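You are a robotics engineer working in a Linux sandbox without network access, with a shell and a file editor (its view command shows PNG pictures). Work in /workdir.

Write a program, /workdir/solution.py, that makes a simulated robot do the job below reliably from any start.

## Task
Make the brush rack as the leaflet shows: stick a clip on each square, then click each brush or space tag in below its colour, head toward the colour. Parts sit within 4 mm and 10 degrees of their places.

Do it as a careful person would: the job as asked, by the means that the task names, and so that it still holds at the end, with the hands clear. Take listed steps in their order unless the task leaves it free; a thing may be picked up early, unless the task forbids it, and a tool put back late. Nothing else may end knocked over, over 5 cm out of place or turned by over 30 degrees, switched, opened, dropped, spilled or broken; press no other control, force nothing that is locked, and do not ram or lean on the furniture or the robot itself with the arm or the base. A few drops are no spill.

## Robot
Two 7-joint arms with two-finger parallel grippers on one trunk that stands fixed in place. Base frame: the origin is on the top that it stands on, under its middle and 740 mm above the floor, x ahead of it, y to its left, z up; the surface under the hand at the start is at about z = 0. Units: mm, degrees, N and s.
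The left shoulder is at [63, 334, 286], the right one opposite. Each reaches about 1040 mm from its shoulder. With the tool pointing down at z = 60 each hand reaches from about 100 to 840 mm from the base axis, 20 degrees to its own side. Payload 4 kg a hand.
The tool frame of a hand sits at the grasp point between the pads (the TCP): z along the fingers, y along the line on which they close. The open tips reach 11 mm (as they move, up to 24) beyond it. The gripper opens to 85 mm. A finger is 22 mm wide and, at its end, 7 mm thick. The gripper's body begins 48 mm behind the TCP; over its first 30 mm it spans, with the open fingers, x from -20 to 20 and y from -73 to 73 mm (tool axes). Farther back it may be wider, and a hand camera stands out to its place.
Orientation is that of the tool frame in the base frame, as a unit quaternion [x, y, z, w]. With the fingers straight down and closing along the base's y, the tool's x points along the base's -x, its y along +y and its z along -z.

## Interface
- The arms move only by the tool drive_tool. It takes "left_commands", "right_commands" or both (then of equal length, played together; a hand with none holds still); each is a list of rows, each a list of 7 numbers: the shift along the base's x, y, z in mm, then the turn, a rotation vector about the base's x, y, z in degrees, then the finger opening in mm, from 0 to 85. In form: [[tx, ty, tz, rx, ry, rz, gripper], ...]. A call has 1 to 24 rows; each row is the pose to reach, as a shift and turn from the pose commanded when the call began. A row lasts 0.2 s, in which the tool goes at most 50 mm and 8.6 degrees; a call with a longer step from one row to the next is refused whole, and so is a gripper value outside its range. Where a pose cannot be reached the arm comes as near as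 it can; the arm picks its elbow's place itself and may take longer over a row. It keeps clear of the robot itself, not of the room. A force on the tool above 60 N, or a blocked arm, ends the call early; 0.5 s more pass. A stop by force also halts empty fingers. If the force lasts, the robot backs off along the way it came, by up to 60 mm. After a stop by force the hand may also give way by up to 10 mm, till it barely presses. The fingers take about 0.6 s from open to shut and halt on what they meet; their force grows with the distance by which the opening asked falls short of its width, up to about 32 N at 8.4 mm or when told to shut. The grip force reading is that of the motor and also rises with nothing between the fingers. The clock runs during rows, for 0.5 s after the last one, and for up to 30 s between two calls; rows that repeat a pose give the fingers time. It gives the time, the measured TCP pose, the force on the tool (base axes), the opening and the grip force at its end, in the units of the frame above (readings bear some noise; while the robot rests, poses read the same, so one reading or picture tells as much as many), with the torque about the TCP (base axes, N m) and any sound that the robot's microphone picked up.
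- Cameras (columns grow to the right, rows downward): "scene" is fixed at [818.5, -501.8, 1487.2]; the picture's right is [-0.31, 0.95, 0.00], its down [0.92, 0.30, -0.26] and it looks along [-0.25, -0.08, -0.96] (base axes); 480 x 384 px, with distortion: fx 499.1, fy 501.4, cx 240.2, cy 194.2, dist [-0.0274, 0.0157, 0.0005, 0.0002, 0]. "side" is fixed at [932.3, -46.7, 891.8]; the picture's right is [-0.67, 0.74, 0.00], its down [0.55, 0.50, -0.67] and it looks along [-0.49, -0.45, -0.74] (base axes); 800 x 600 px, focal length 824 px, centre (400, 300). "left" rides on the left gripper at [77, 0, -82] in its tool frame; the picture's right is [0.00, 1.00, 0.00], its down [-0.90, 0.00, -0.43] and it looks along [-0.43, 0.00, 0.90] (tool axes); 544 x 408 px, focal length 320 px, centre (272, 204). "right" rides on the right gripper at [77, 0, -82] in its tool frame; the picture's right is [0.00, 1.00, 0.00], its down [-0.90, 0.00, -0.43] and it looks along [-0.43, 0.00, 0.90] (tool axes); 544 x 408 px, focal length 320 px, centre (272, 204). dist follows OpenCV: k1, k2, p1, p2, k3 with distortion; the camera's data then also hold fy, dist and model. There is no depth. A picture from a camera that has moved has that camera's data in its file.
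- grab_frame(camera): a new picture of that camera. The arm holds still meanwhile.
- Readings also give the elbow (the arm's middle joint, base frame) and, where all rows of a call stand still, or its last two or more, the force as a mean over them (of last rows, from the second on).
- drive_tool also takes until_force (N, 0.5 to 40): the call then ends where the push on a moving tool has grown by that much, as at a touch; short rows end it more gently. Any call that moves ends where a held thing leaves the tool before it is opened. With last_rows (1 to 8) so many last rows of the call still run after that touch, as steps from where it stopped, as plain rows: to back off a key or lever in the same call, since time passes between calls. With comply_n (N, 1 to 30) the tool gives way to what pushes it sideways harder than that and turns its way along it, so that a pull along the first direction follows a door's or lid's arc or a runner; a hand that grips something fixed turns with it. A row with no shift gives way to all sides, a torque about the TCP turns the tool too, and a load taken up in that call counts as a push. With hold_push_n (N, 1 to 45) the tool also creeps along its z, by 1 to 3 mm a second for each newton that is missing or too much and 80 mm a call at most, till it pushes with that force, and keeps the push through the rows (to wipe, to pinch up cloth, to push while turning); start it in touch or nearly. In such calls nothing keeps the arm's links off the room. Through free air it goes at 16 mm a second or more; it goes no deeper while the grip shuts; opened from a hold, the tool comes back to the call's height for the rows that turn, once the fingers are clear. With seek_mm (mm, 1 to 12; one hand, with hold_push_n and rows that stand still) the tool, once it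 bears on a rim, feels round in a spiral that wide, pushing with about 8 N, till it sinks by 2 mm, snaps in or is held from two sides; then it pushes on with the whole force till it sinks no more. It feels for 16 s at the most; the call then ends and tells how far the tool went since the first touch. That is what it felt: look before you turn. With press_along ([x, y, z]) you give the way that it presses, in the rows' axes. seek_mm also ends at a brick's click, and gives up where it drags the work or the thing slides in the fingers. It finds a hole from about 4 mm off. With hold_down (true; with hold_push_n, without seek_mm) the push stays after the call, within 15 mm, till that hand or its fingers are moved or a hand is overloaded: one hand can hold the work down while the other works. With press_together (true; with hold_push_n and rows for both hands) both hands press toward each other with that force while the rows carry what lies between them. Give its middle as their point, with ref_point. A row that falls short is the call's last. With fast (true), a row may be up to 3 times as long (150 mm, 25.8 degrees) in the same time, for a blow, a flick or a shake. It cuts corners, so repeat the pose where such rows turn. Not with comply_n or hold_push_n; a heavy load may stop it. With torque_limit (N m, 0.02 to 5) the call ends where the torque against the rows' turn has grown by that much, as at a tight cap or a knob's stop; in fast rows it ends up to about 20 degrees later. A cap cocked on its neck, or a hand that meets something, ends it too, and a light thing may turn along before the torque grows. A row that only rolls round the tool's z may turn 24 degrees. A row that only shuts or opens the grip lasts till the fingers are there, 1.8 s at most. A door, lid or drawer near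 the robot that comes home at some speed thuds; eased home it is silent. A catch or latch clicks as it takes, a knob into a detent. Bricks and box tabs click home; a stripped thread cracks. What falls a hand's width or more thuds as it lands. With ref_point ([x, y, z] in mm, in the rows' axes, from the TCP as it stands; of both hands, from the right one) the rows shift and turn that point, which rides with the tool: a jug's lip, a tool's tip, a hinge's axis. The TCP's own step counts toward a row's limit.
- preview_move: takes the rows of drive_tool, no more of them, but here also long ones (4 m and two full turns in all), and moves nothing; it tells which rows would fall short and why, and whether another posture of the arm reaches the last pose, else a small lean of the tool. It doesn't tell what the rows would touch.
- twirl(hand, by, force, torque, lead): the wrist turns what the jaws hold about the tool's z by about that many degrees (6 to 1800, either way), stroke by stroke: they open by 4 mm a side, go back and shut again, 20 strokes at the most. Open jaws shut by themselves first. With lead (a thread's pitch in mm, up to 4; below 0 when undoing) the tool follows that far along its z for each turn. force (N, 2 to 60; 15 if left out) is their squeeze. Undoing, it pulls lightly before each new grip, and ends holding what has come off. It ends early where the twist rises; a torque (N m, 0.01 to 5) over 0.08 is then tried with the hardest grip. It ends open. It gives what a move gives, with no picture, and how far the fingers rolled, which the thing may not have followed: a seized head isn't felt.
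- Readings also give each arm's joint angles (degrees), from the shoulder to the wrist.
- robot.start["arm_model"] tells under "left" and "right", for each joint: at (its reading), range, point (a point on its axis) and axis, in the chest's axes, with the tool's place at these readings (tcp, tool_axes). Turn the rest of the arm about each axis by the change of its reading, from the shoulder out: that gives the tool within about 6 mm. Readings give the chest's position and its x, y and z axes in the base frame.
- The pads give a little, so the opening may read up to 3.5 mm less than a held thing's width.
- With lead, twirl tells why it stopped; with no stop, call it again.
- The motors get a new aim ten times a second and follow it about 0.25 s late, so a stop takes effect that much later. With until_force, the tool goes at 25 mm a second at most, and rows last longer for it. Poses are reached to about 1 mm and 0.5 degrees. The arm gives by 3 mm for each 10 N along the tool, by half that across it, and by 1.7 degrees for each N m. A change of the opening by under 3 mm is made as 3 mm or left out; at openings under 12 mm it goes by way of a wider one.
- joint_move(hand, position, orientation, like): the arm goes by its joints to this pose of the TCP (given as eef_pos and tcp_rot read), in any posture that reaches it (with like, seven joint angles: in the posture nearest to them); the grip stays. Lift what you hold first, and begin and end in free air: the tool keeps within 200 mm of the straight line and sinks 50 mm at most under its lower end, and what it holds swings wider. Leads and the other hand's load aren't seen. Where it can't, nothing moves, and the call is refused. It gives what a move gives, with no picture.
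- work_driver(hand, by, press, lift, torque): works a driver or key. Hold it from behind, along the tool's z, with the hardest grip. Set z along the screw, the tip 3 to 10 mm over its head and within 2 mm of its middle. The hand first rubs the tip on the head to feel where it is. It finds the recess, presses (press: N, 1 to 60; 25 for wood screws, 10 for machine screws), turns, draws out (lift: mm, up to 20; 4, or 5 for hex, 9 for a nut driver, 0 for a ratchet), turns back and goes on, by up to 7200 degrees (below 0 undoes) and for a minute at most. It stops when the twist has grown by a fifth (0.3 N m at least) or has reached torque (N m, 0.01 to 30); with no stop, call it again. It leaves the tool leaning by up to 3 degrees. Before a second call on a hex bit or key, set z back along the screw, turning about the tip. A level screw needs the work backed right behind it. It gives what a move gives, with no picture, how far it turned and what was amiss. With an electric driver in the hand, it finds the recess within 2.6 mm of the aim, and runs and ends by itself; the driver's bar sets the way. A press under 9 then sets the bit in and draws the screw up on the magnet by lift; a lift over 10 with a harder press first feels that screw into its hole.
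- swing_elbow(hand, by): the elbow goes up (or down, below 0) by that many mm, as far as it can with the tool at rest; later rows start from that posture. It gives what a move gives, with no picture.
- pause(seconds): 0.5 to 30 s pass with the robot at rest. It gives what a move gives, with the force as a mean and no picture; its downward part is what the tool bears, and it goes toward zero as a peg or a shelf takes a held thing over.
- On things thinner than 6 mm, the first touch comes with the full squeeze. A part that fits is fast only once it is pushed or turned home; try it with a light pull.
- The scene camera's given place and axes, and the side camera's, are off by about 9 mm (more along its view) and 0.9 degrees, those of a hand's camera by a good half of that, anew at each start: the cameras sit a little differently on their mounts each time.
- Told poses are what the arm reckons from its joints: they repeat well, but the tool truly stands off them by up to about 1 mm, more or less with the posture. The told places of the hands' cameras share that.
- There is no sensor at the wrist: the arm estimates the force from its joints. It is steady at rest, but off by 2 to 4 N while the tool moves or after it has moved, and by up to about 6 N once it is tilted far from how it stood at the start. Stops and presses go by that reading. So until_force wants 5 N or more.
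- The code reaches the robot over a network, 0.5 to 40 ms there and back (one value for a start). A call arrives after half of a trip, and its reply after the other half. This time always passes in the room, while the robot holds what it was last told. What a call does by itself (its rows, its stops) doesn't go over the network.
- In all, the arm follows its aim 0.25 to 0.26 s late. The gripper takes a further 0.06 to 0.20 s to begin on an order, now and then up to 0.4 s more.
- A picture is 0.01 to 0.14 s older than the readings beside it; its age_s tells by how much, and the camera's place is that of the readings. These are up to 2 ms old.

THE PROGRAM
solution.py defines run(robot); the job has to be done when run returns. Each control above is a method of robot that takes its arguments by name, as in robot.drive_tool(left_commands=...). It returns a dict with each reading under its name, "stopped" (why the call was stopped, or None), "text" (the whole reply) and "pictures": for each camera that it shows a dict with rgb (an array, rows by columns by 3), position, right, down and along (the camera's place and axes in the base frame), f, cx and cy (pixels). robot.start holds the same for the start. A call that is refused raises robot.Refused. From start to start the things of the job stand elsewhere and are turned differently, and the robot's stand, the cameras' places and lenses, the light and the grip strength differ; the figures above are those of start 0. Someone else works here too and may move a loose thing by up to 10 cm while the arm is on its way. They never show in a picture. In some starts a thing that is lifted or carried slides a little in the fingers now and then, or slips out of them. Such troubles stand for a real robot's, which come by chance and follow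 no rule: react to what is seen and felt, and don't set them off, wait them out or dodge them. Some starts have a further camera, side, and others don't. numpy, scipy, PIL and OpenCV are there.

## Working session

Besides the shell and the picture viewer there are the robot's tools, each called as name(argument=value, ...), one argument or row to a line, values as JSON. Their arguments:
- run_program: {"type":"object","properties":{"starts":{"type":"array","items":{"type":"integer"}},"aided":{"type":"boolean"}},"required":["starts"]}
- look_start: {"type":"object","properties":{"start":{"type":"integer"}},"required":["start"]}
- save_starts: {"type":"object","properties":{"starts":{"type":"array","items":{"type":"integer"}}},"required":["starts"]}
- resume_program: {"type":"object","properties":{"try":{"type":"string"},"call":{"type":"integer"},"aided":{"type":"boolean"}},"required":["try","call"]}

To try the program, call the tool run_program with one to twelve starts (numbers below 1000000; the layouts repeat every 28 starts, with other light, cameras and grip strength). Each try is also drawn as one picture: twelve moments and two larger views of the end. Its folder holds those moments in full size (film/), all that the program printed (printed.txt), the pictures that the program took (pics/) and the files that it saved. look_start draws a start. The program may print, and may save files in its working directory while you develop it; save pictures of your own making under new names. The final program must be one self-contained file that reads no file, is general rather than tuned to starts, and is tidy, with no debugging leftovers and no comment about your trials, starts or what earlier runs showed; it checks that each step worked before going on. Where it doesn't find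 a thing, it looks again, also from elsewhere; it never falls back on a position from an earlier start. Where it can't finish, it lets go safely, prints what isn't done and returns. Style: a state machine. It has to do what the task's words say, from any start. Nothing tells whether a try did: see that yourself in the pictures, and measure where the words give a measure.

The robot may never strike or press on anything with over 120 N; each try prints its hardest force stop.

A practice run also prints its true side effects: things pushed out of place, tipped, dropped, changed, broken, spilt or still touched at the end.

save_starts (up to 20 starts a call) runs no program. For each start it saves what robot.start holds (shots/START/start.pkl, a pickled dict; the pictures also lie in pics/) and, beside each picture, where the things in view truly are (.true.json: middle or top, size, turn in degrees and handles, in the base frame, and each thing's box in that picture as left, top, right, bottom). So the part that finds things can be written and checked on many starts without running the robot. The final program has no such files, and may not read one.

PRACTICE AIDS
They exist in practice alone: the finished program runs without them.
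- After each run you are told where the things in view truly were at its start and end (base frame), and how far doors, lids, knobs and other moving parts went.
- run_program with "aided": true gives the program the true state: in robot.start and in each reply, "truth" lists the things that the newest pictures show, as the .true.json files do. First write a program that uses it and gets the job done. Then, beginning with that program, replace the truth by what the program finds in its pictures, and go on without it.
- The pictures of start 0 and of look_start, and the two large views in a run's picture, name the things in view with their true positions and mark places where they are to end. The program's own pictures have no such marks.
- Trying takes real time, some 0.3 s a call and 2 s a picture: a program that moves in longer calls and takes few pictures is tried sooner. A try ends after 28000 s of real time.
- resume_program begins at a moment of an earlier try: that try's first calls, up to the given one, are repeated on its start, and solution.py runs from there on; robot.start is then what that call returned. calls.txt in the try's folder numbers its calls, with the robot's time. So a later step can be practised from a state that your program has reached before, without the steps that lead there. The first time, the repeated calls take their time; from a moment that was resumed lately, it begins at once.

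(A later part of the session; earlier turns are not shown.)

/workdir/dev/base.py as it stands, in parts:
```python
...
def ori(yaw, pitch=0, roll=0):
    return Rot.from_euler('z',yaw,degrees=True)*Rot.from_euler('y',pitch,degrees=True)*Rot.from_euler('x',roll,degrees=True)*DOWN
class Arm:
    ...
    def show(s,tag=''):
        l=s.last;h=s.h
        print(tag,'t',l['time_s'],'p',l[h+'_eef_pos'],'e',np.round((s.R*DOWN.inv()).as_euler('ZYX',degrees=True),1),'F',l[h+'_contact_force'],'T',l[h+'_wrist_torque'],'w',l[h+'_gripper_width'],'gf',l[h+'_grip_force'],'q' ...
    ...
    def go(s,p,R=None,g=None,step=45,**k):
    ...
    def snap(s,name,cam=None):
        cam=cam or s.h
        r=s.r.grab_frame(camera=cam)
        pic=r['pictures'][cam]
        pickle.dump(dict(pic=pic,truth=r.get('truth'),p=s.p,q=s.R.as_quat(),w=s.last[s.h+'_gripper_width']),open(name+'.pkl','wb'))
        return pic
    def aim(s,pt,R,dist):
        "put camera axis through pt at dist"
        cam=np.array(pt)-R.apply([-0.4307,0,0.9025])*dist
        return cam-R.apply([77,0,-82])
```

View /workdir/runs/004_start0/film.png

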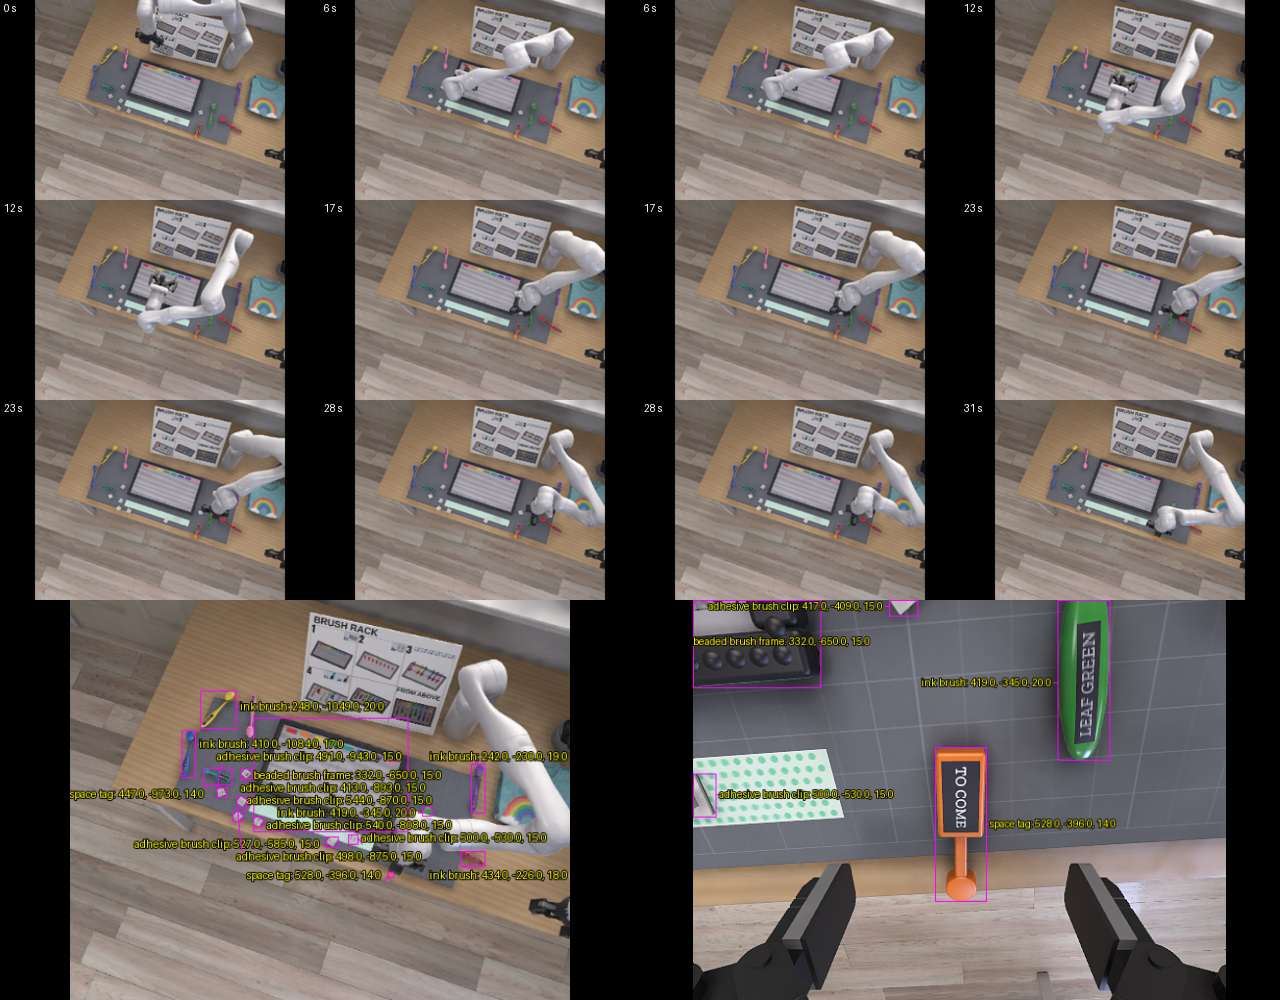

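```bash
cd /workdir; cat > dev/mont.py <<'E'
import sys,pickle
from PIL import Image, ImageDraw
def load(f):
    if f.endswith('.pkl'): return Image.fromarray(pickle.load(open(f,'rb'))['pic']['rgb'])
    return Image.open(f).convert('RGB')
def mont(fs,out,cols=3,sc=1):
    ims=[load(f) if isinstance(f,str) else Image.fromarray(f) for f in fs]
    ims=[i.resize((int(i.width*sc),int(i.height*sc)),Image.LANCZOS) for i in ims]
    w=max(i.width for i in ims);h=max(i.height for i in ims)
    W=Image.new('RGB',(w*cols,h*((len(ims)+cols-1)//cols)))
    for k,i in enumerate(ims):
        if isinstance(fs[k],str): ImageDraw.Draw(i).text((2,2),fs[k].split('/')[-1],fill=(255,255,0))
        W.paste(i,((k%cols)*w,(k//cols)*h))
    W.save(out)
if __name__=='__main__':
    mont(sys.argv[3:],'/workdir/dev/m.png',int(sys.argv[1]),float(sys.argv[2]))
E
cd runs/004_start0; python3 ../../dev/mont.py 3 1.2 frame_top.pkl frame_a.pkl frame_b.pkl leaf_*.pkl; cp ../../dev/m.png ../../dev/m1.png;  python3 ../../dev/mont.py 3 1.2 clip*.pkl brush*.pkl
```

```text
(no output)
```

View /workdir/dev/m1.png

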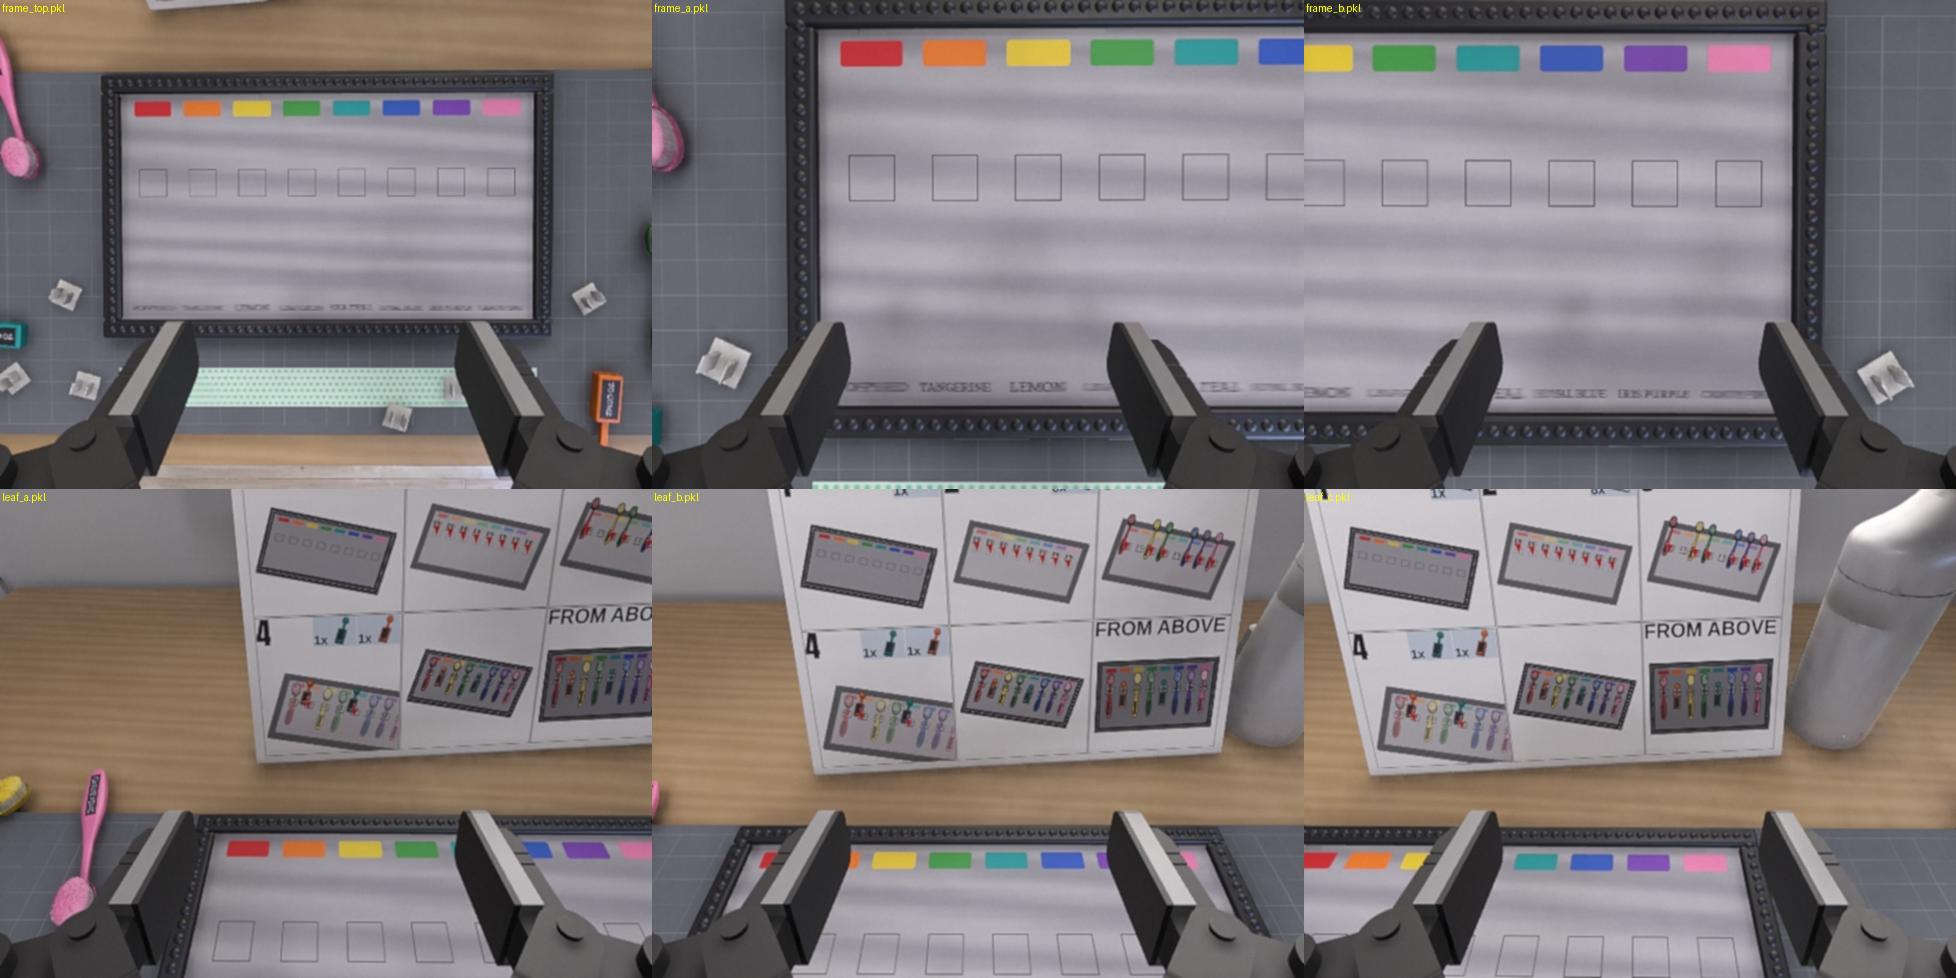

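View /workdir/dev/m.png

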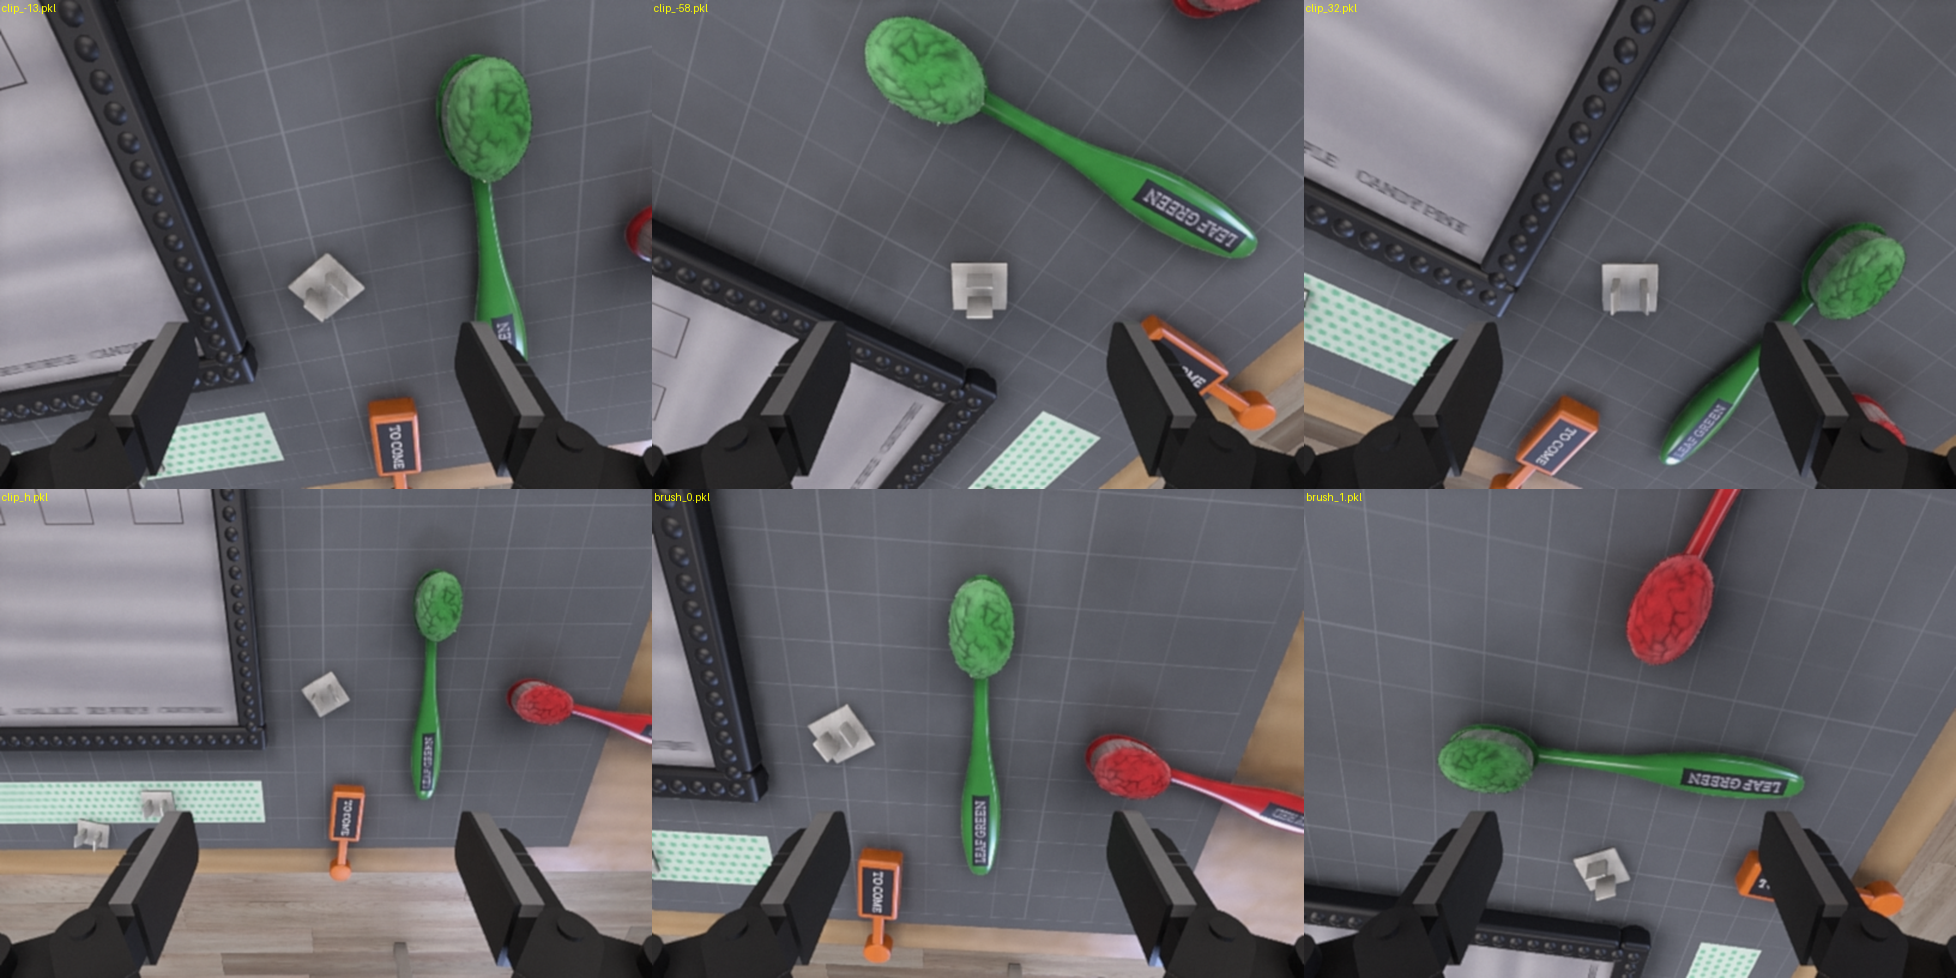

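```bash
cd /workdir; cat > dev/geo.py <<'E'
import numpy as np,pickle,cv2
def L(f): return pickle.load(open(f,'rb'))['pic']
def ray(c,u,v):
    d=c['along']+c['right']*(u-c['cx'])/c['f']+c['down']*(v-c['cy'])/c.get('fy',c['f']); return d/np.linalg.norm(d)
def onz(c,u,v,z):
    d=ray(c,u,v); return c['position']+d*(z-c['position'][2])/d[2]
def tri(obs):
    A=np.zeros((3,3));b=np.zeros(3)
    for c,u,v in obs:
        d=ray(c,u,v);M=np.eye(3)-np.outer(d,d);A+=M;b+=M@c['position']
    return np.linalg.solve(A,b)
def proj(c,P):
    d=np.asarray(P,float)-c['position'];z=d@c['along']
    return np.stack([c['cx']+c['f']*(d@c['right'])/z,c['cy']+c.get('fy',c['f'])*(d@c['down'])/z],-1)
def plane(c,o,ex,ey,w,h,s):
    X,Y=np.meshgrid((np.arange(int(w*s))+.5)/s-w/2,(np.arange(int(h*s))+.5)/s-h/2)
    P=np.asarray(o)+X[...,None]*np.asarray(ex)+Y[...,None]*np.asarray(ey)
    uv=proj(c,P).astype(np.float32)-0.5
    return cv2.remap(c['rgb'],uv[...,0],uv[...,1],cv2.INTER_CUBIC)
E
cd dev; python3 -c "
from geo import *
b=L('../runs/004_start0/leaf_b.pkl');c=L('../runs/004_start0/leaf_c.pkl');a=L('../runs/004_start0/leaf_a.pkl')
f=lambda x,y,k:((x-652*k)/1.2,(y-489)/1.2)
for p,q in [((1097,660),(1649,661)),((1219,656),(1773,659)),((1211,728),(1769,731)),((1094,733),(1649,735)),((815,774),(1370,775)),((1220,752),(1780,755))]:
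    print(tri([(b,*f(*p,1)),(c,*f(*q,2))]))
s=pickle.load(open('../shots/0/start.pkl','rb'))['pictures']
print(tri([(s['side'],677,78),(s['scene'],369,57)]))
print(tri([(s['side'],604,285),(s['scene'],348,129)]))
"
```

```text
[  69.51320599 -534.11475197   85.76275527]
[  62.76740798 -412.49626631   84.67241752]
[ 102.38721595 -411.02098021   24.49108653]
[ 111.88152025 -533.44250372   27.46017737]
[ 140.66078202 -812.4820469    -1.36072131]
[ 114.71101    -396.89169722    1.56412051]
[  54.56912822 -391.80977329  321.51859336]
[ 137.56056107 -371.86459679   32.49162348]
```

```bash
cd /workdir; cat dev/base.py > solution.py; cat >> solution.py <<'E'
def run(robot):
    a=Arm(robot)
    a.go([400,-650,300],ori(90)); a.show()
    a.go([400,-650,250],ori(180)); a.show(); a.snap('frame180')
    R=ori(183.5,-30)
    for n,pt in [('leaf6',[86,-473,55]),('leaf5',[95,-608,55]),('leaf4',[103,-743,55])]:
        a.go(a.aim(pt,R,250),R); a.show()
        a.go(a.aim(pt,R,165),R); a.show(); a.snap(n)
    a.go([400,-650,250],ori(180)); a.show()
    R=ori(163,-55)
    a.go(a.aim([527,-585,15],R,160)+[0,0,100],R); a.show()
    a.go(a.aim([527,-585,20],R,130),R); a.show(); a.snap('clip_end')
    R=ori(171,-55)
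    a.go(a.aim([540,-808,25],R,130)+[0,0,30],R); a.show()
    a.go(a.aim([540,-808,20],R,130),R); a.show(); a.snap('clip_side')
    R=ori(164,-55)
    a.go(a.aim([540,-808,25],R,130)+[0,0,80],R); a.show()
    a.go([500,-500,200],ori(180)); a.show()
    R=ori(94,-35)
    a.go(a.aim([419,-345,25],R,190)+[0,0,80],R); a.show()
    a.go(a.aim([419,-345,25],R,170),R); a.show(); a.snap('brush_side')
    R=ori(86,-35)
    a.go(a.aim([528,-396,25],R,170),R); a.show(); a.snap('tag_side')
    a.go([500,-400,200],ori(90)); a.show()
    R=ori(86,25.5)
    a.go(a.aim([528,-396,15],R,160),R); a.show(); a.snap('tag_top')
    R=ori(94,25.5)
    a.go(a.aim([419,-345,25],R,160),R); a.show(); a.snap('brush_top')
    R=ori(122,25.5)
    a.go(a.aim([417,-409,15],R,165),R); a.show(); a.snap('clip_top')
    a.go([400,-600,250],ori(90)); a.show()
    b=Arm(robot,'left'); b.last=a.last
    b.go([600,-100,250],ori(-90)); b.show()
    b.go([600,-100,250],ori(-196)); b.show()
    R=ori(164,-60)
    b.go(b.aim([434,-226,25],R,240)+[0,0,100],R); b.show()
    b.go(b.aim([434,-226,25],R,240),R); b.show(); b.snap('brush_low')
E
```

```text
(no output)
```

run_program(
  starts=[0],
  aided=true,
)

```text
start 0: the program ran to its end; ended at 45 s after 39 calls; force stops 0; side effects: none; picture: runs/005_start0/film.png
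truly, at the start (base frame, mm): beaded brush frame middle [332.0, -650.0, 15.0], turned 90.0 degrees; adhesive brush clip middle [491.0, -943.0, 15.0], turned 127.0 degrees; adhesive brush clip middle [413.0, -893.0, 15.0], turned -115.0 degrees; adhesive brush clip middle [527.0, -585.0, 15.0], turned 73.0 degrees; adhesive brush clip middle [540.0, -808.0, 15.0], turned 171.0 degrees; adhesive brush clip middle [544.0, -870.0, 15.0], turned 155.0 degrees; adhesive brush clip middle [498.0, -875.0, 15.0], turned -105.0 degrees; adhesive brush clip middle [500.0, -530.0, 15.0], turned 90.0 degrees; adhesive brush clip middle [417.0, -409.0, 15.0], turned -58.0 degrees; ink brush middle [434.0, -226.0, 18.0], turned 164.0 degrees; space tag middle [528.0, -396.0, 14.0], turned -94.0 degrees; ink brush middle [248.0, -1049.0, 20.0], turned 69.0 degrees; ink brush middle [419.0, -345.0, 20.0], turned 94.0 degrees; space tag middle [447.0, -973.0, 14.0], turned 176.0 degrees; ink brush middle [410.0, -1084.0, 17.0], turned 104.0 degrees; ink brush middle [242.0, -230.0, 19.0], turned 96.0 degrees
truly, at the end (base frame, mm): beaded brush frame middle [332.0, -650.0, 15.0], turned 90.0 degrees; adhesive brush clip middle [491.0, -943.0, 15.0], turned 127.0 degrees; adhesive brush clip middle [413.0, -893.0, 15.0], turned -115.0 degrees; adhesive brush clip middle [527.0, -585.0, 15.0], turned 73.0 degrees; adhesive brush clip middle [540.0, -808.0, 15.0], turned 171.0 degrees; adhesive brush clip middle [544.0, -870.0, 15.0], turned 155.0 degrees; adhesive brush clip middle [498.0, -875.0, 15.0], turned -105.0 degrees; adhesive brush clip middle [500.0, -530.0, 15.0], turned 90.0 degrees; adhesive brush clip middle [417.0, -409.0, 15.0], turned -58.0 degrees; ink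 brush middle [434.0, -226.0, 18.0], turned 164.0 degrees; space tag middle [528.0, -396.0, 14.0], turned -94.0 degrees; ink brush middle [248.0, -1049.0, 20.0], turned 69.0 degrees; ink brush middle [419.0, -345.0, 20.0], turned 94.0 degrees; space tag middle [447.0, -973.0, 14.0], turned 176.0 degrees; ink brush middle [410.0, -1084.0, 17.0], turned 104.0 degrees; ink brush middle [242.0, -230.0, 19.0], turned 96.0 degrees
.3, -1.2, 2.4] T [0.01, -0.35, -0.03] w 85.3 gf 0.1 q [-25.3, 64.8, 12.1, 29.1, 1.0, 118.0, 24.2] stop None []
 t 22.7 p [508.1, -629.2, 184.1] e [170.2 -32.8  -0.3] F [-2.2, -0.6, 2.0] T [0.0, -0.27, 0.06] w 85.3 gf 0.1 q [-22.8, 65.5, 25.6, 29.0, -8.5, 117.6, 28.5] stop None []
 t 25.1 p [499.9, -500.8, 200.0] e [180.    0.2  -0.2] F [-0.2, -0.8, 0.9] T [0.07, -0.16, 0.03] w 85.3 gf 0.0 q [-6.7, 28.2, 22.5, 91.5, -12.1, 62.6, 32.3] stop None []
 t 28.8 p [423.2, -399.0, 175.2] e [ 94.1 -35.   -0.2] F [-1.9, 0.9, -1.1] T [0.16, -0.21, -0.09] w 85.3 gf 0.0 q [-10.9, 34.2, 33.6, 102.8, -41.1, 81.7, -23.1] stop None []
 t 29.9 p [421.4, -383.0, 85.8] e [ 94.2 -35.3   0. ] F [-1.1, 1.2, -1.6] T [0.0, -0.11, -0.03] w 85.3 gf 0.1 q [-12.1, 43.1, 29.4, 108.3, -47.6, 70.8, -14.8] stop None []
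 t 31.0 p [525.2, -433.9, 85.7] e [ 85.9 -34.9   0.4] F [-0.9, 0.9, -1.8] T [0.13, -0.15, -0.05] w 85.3 gf 0.1 q [-14.4, 51.2, 30.2, 88.1, -51.8, 79.0, -28.6] stop None []
 t 32.5 p [500.3, -400.2, 200.4] e [89.7  0.2 -0.6] F [-2.2, 0.2, -1.1] T [-0.1, -0.27, -0.02] w 85.3 gf 0.0 q [23.9, 29.7, 49.5, 97.7, -24.9, 63.7, -57.3] stop None []
 t 33.8 p [530.0, -362.3, 67.4] e [86.4 25.4  0.3] F [-1.3, -1.0, 2.4] T [0.35, -0.26, 0.22] w 85.3 gf 0.0 q [43.1, 54.4, 53.8, 98.2, -21.3, 48.3, -81.8] stop None []
 t 35.0 p [416.3, -310.5, 78.2] e [93.7 25.5 -0.2] F [-0.5, -0.3, -0.4] T [0.16, -0.2, 0.16] w 85.3 gf 0.1 q [61.5, 45.3, 56.7, 120.1, -18.9, 37.0, -83.6] stop None []
 t 36.3 p [399.5, -379.6, 72.4] e [122.5  25.3   0.5] F [-1.0, 0.7, 0.6] T [0.03, -0.12, 0.12] w 85.3 gf 0.1 q [46.7, 34.3, 46.1, 138.4, -7.9, 5.8, -58.1] stop None []
 t 38.9 p [400.3, -600.0, 249.6] e [89.8  0.1  0.1] F [-0.7, -0.5, 0.2] T [0.04, -0.15, 0.07] w 85.3 gf 0.1 q [-5.5, 24.3, 47.9, 93.9, -18.8, 70.2, -32.9] stop None []
 t 42.0 p [590.2, -66.6, 256.8] e [-46.3   0.    0.1] F [-0.5, -1.8, -1.3] T [0.19, -0.09, -0.12] w 85.3 gf 0.0 q [27.3, 66.6, -82.9, 22.6, 74.3, 108.9, 175.3] stop None []
 t 43.0 p [590.1, -66.7, 256.8] e [-47.3   0.    0.1] F [-0.5, -1.7, -1.0] T [0.24, -0.06, -0.08] w 85.3 gf 0.1 q [27.4, 68.9, -96.5, 23.0, 87.4, 111.9, 175.3] stop None []
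 t 43.8 p [588.6, -67.7, 255.9] e [-48.3  -0.3  -0.6] F [0.0, -1.0, -0.8] T [0.08, -0.03, -0.08] w 85.3 gf 0.0 q [27.1, 70.5, -104.9, 24.2, 94.6, 113.5, 175.3] stop None []
 t 44.5 p [587.7, -69.2, 254.8] e [-49.3  -0.6  -1.4] F [-0.2, -0.3, -1.0] T [0.01, 0.0, -0.04] w 85.3 gf 0.1 q [26.7, 70.6, -105.3, 24.8, 94.1, 113.2, 175.9] stop None []
```

```bash
cd /workdir/runs/005_start0; head -14 printed.txt; python3 ../../dev/mont.py 2 1.8 leaf*.pkl frame180.pkl; cp ../../dev/m.png ../../dev/m1.png;  python3 ../../dev/mont.py 3 1.2 clip*.pkl brush*.pkl tag*.pkl
```

```text
 t 3.0 p [400.0, -650.0, 300.3] e [90.1  0.1 -0.1] F [-1.6, -0.9, -0.8] T [0.06, -0.22, 0.05] w 85.3 gf 0.1 q [-42.4, 22.1, 1.6, 79.9, -0.6, 77.8, -45.9] stop None []
 t 5.8 p [399.9, -650.5, 249.5] e [ 1.8e+02 -2.0e-01  1.0e-01] F [-1.7, -1.0, 0.5] T [0.2, -0.25, 0.11] w 85.3 gf 0.0 q [-55.0, 25.6, -17.7, 85.7, 8.2, 70.1, 36.1] stop None []
 t 7.9 p [183.8, -466.8, 164.6] e [-176.5  -29.9    0.3] F [-1.6, -1.1, 1.5] T [0.18, -0.16, -0.05] w 85.3 gf 0.1 q [-40.2, 18.2, -19.0, 127.0, 19.6, 65.1, 11.2] stop None []
 t 8.8 p [114.8, -471.0, 115.0] e [-176.6  -30.2   -0.2] F [-2.0, -1.1, 2.5] T [0.13, -0.39, -0.08] w 85.3 gf 0.1 q [-43.9, 21.3, -14.1, 140.3, 28.0, 49.0, 8.9] stop None []
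 t 10.1 p [192.7, -602.5, 164.4] e [-176.6  -29.7   -0.3] F [-1.0, -1.4, 0.8] T [0.02, -0.03, -0.13] w 85.3 gf 0.1 q [-52.3, 26.1, -12.6, 112.3, 27.3, 67.9, 27.0] stop None []
 t 11.0 p [123.5, -606.1, 115.9] e [-176.3  -29.9    0.2] F [-0.5, -2.1, 2.4] T [0.21, -0.16, -0.06] w 85.3 gf 0.1 q [-57.0, 27.7, -8.2, 123.9, 34.8, 53.6, 25.8] stop None []
 t 12.5 p [201.8, -736.7, 163.3] e [-1.764e+02 -3.030e+01 -1.000e-01] F [-2.7, -0.9, 2.3] T [0.13, -0.38, -0.01] w 85.3 gf 0.1 q [-59.3, 36.9, -9.5, 91.5, 31.1, 73.9, 39.7] stop None []
 t 13.4 p [130.4, -741.5, 116.2] e [-176.7  -29.8    0.2] F [-1.1, -1.0, 0.8] T [0.16, -0.07, 0.01] w 85.3 gf 0.1 q [-65.4, 37.4, -6.5, 101.7, 35.3, 61.0, 40.2] stop None []
 t 16.0 p [400.2, -650.2, 250.2] e [179.9  -0.3   0.2] F [-0.8, 0.0, -0.7] T [-0.03, -0.14, -0.01] w 85.3 gf 0.1 q [-56.7, 25.9, -20.5, 85.6, 9.7, 70.3, 34.7] stop None []
 t 19.0 p [506.6, -616.0, 192.9] e [171.1 -32.5  -2. ] F [-2.0, -1.3, 1.0] T [0.04, -0.29, -0.09] w 85.3 gf 0.1 q [-26.9, 63.1, 4.8, 30.9, 5.7, 117.2, 22.0] stop None []
 t 19.7 p [507.4, -615.3, 190.4] e [170.9 -33.   -1.7] F [-1.5, -1.0, 1.8] T [0.06, -0.35, 0.0] w 85.3 gf 0.0 q [-26.0, 63.7, 7.9, 30.4, 3.7, 117.5, 22.6] stop None []
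 t 20.5 p [507.0, -617.5, 187.9] e [171.  -32.9  -1.8] F [-1.9, -1.2, 2.0] T [0.08, -0.32, -0.03] w 85.3 gf 0.1 q [-25.2, 63.9, 12.0, 30.5, 0.8, 117.2, 24.1] stop None []
 t 21.2 p [507.6, -620.1, 185.9] e [170.9 -33.3  -1.5] F [-2.3, -1.2, 2.4] T [0.01, -0.35, -0.03] w 85.3 gf 0.1 q [-25.3, 64.8, 12.1, 29.1, 1.0, 118.0, 24.2] stop None []
 t 22.7 p [508.1, -629.2, 184.1] e [170.2 -32.8  -0.3] F [-2.2, -0.6, 2.0] T [0.0, -0.27, 0.06] w 85.3 gf 0.1 q [-22.8, 65.5, 25.6, 29.0, -8.5, 117.6, 28.5] stop None []
```

View /workdir/dev/m1.png

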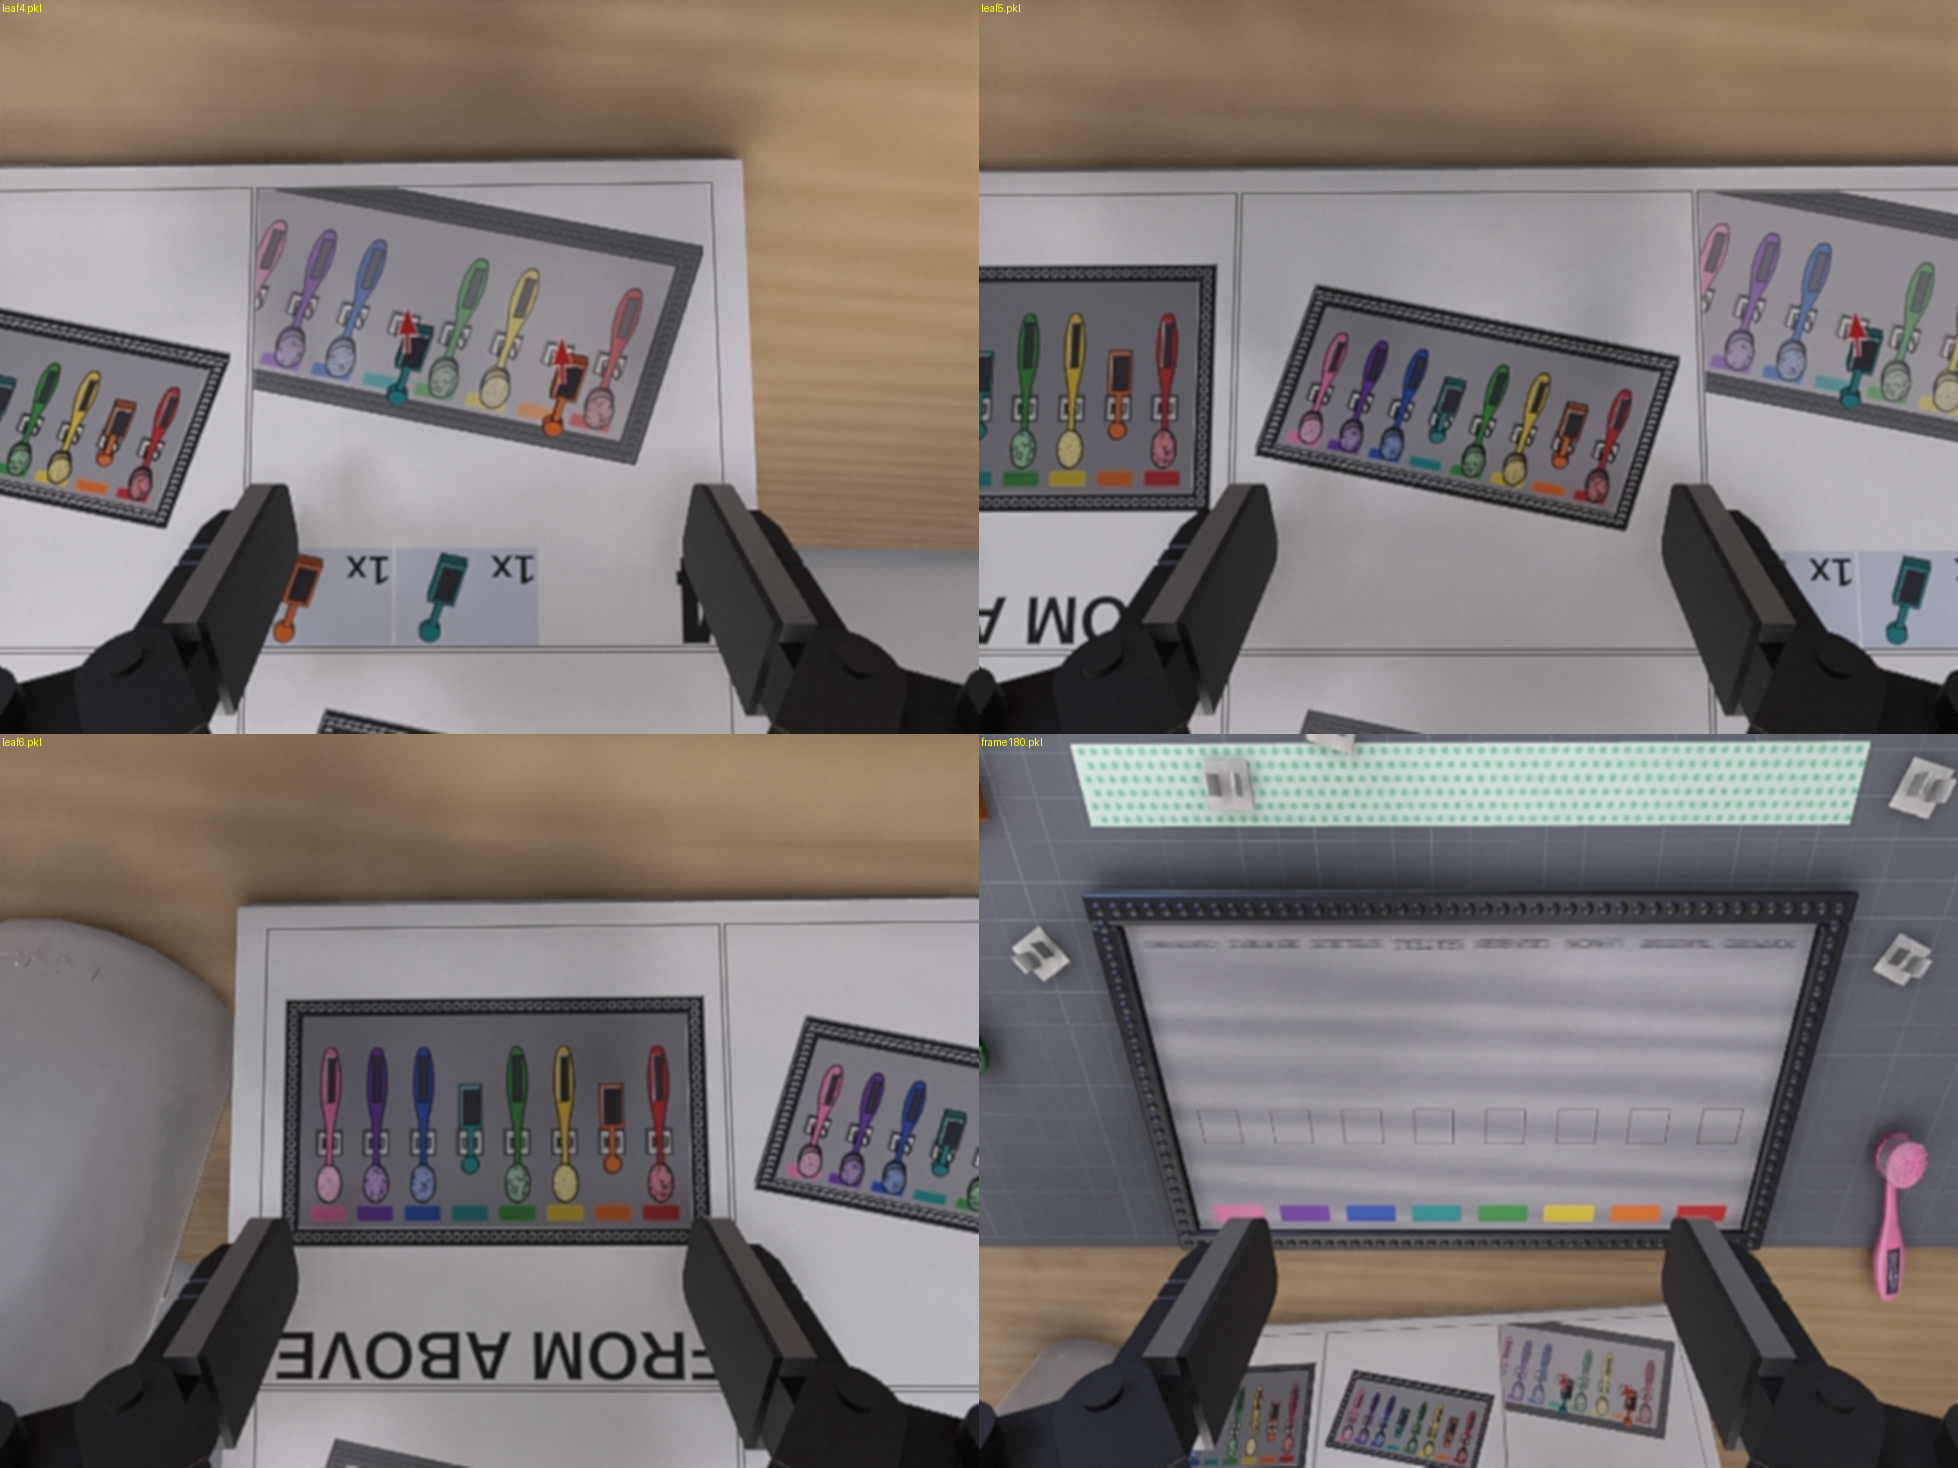

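View /workdir/dev/m.png

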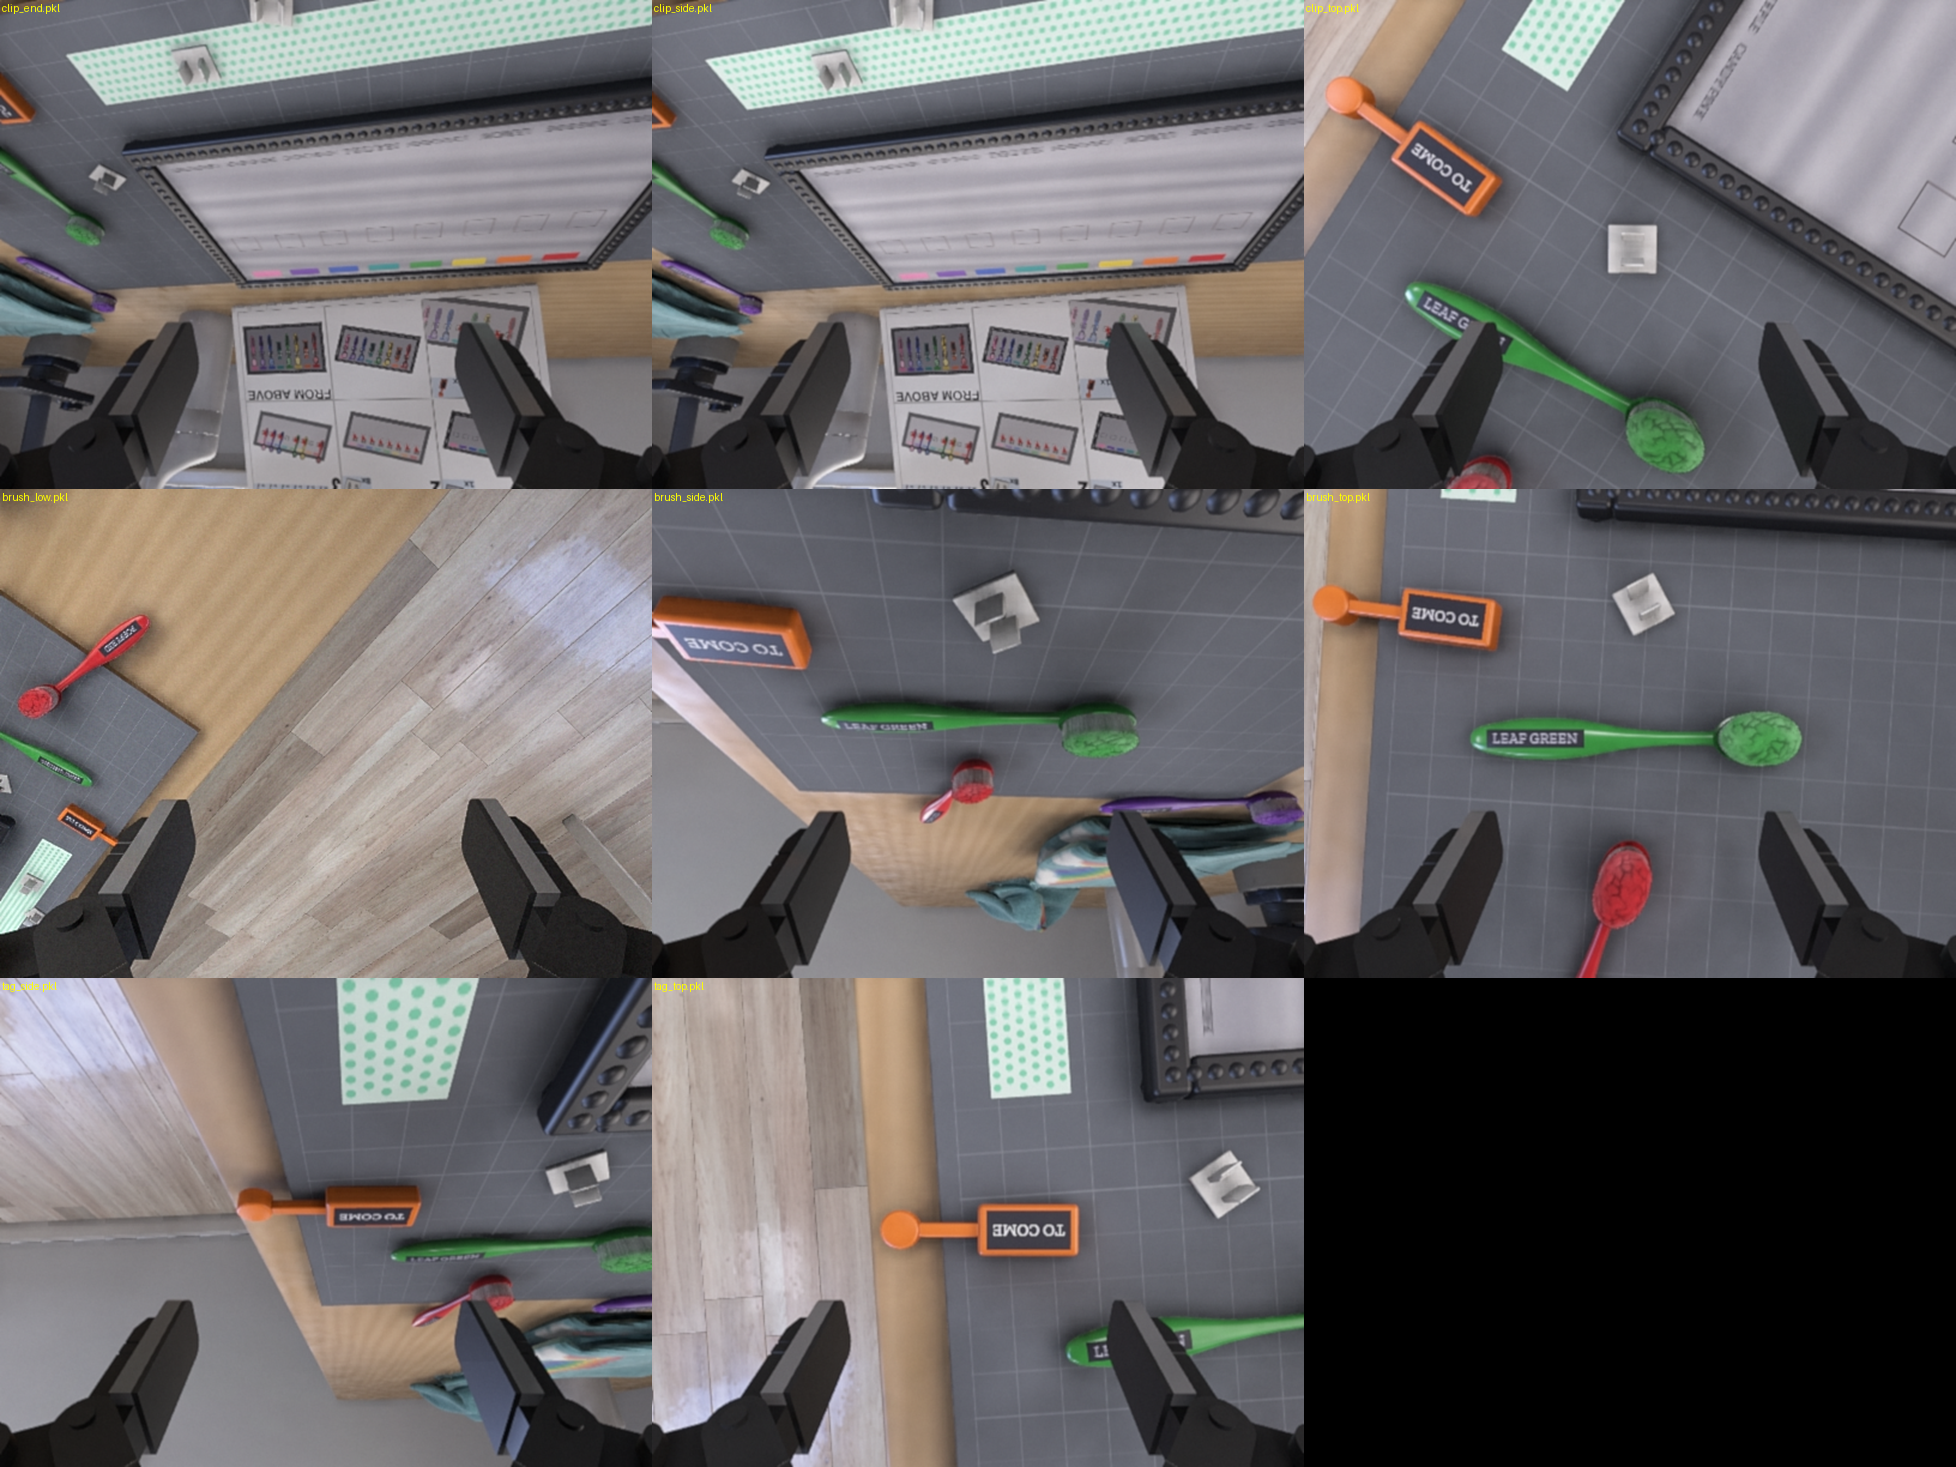

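```bash
cd /workdir/dev; cat > meas.py <<'E'
from geo import *
from PIL import Image
def grid(im,s,step=10,w=None):
    im=im.copy();H,W=im.shape[:2]
    for k in range(-30,31):
        x=int(W/2+k*step*s);y=int(H/2+k*step*s)
        o=im.copy();cv2.line(o,(x,0),(x,H),(255,255,0),1);cv2.line(o,(0,y),(W,y),(255,255,0),1);im=cv2.addWeighted(im,.7,o,.3,0)
        cv2.putText(im,str(k*step),(x+2,12),0,.4,(255,255,0));cv2.putText(im,str(k*step),(2,y-2),0,.4,(255,255,0))
    return im
if __name__=='__main__':
    c=L('../runs/005_start0/leaf6.pkl')
    src=(np.float32([[286,1000.5],[703.5,996],[711,1245],[281,1245]])-[0,734])/1.8-.5
    s=4
    dst=(np.float32([[203,119],[-203,119],[-203,-119],[203,-119]])+[220,130])*s-.5
    H=cv2.getPerspectiveTransform(np.float32(src),np.float32(dst))
    im=cv2.warpPerspective(c['rgb'],H,(440*s,260*s),flags=cv2.INTER_CUBIC)
    Image.fromarray(grid(cv2.convertScaleAbs(im,alpha=1.5),s)).save('m1.png')
    out=[]
    for f,o,y,z in [('brush_top',[419,-345],94,15),('tag_top',[528,-396],-94,19)]:
        c=L('../runs/005_start0/%s.pkl'%f);y=np.radians(y)
        ey=np.array([-np.sin(y),np.cos(y),0]);ex=np.array([np.cos(y),np.sin(y),0])
        out.append(grid(plane(c,[*o,z],ey,ex,180,40,10),10))
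        c=L('../runs/005_start0/%s.pkl'%f.replace('top','side'))
        out.append(grid(plane(c,[*o,18],ey,[0,0,-1],180,40,10),10))
    Image.fromarray(np.vstack(out)).save('m.png')
E
python3 meas.py
```

```text
(no output)
```

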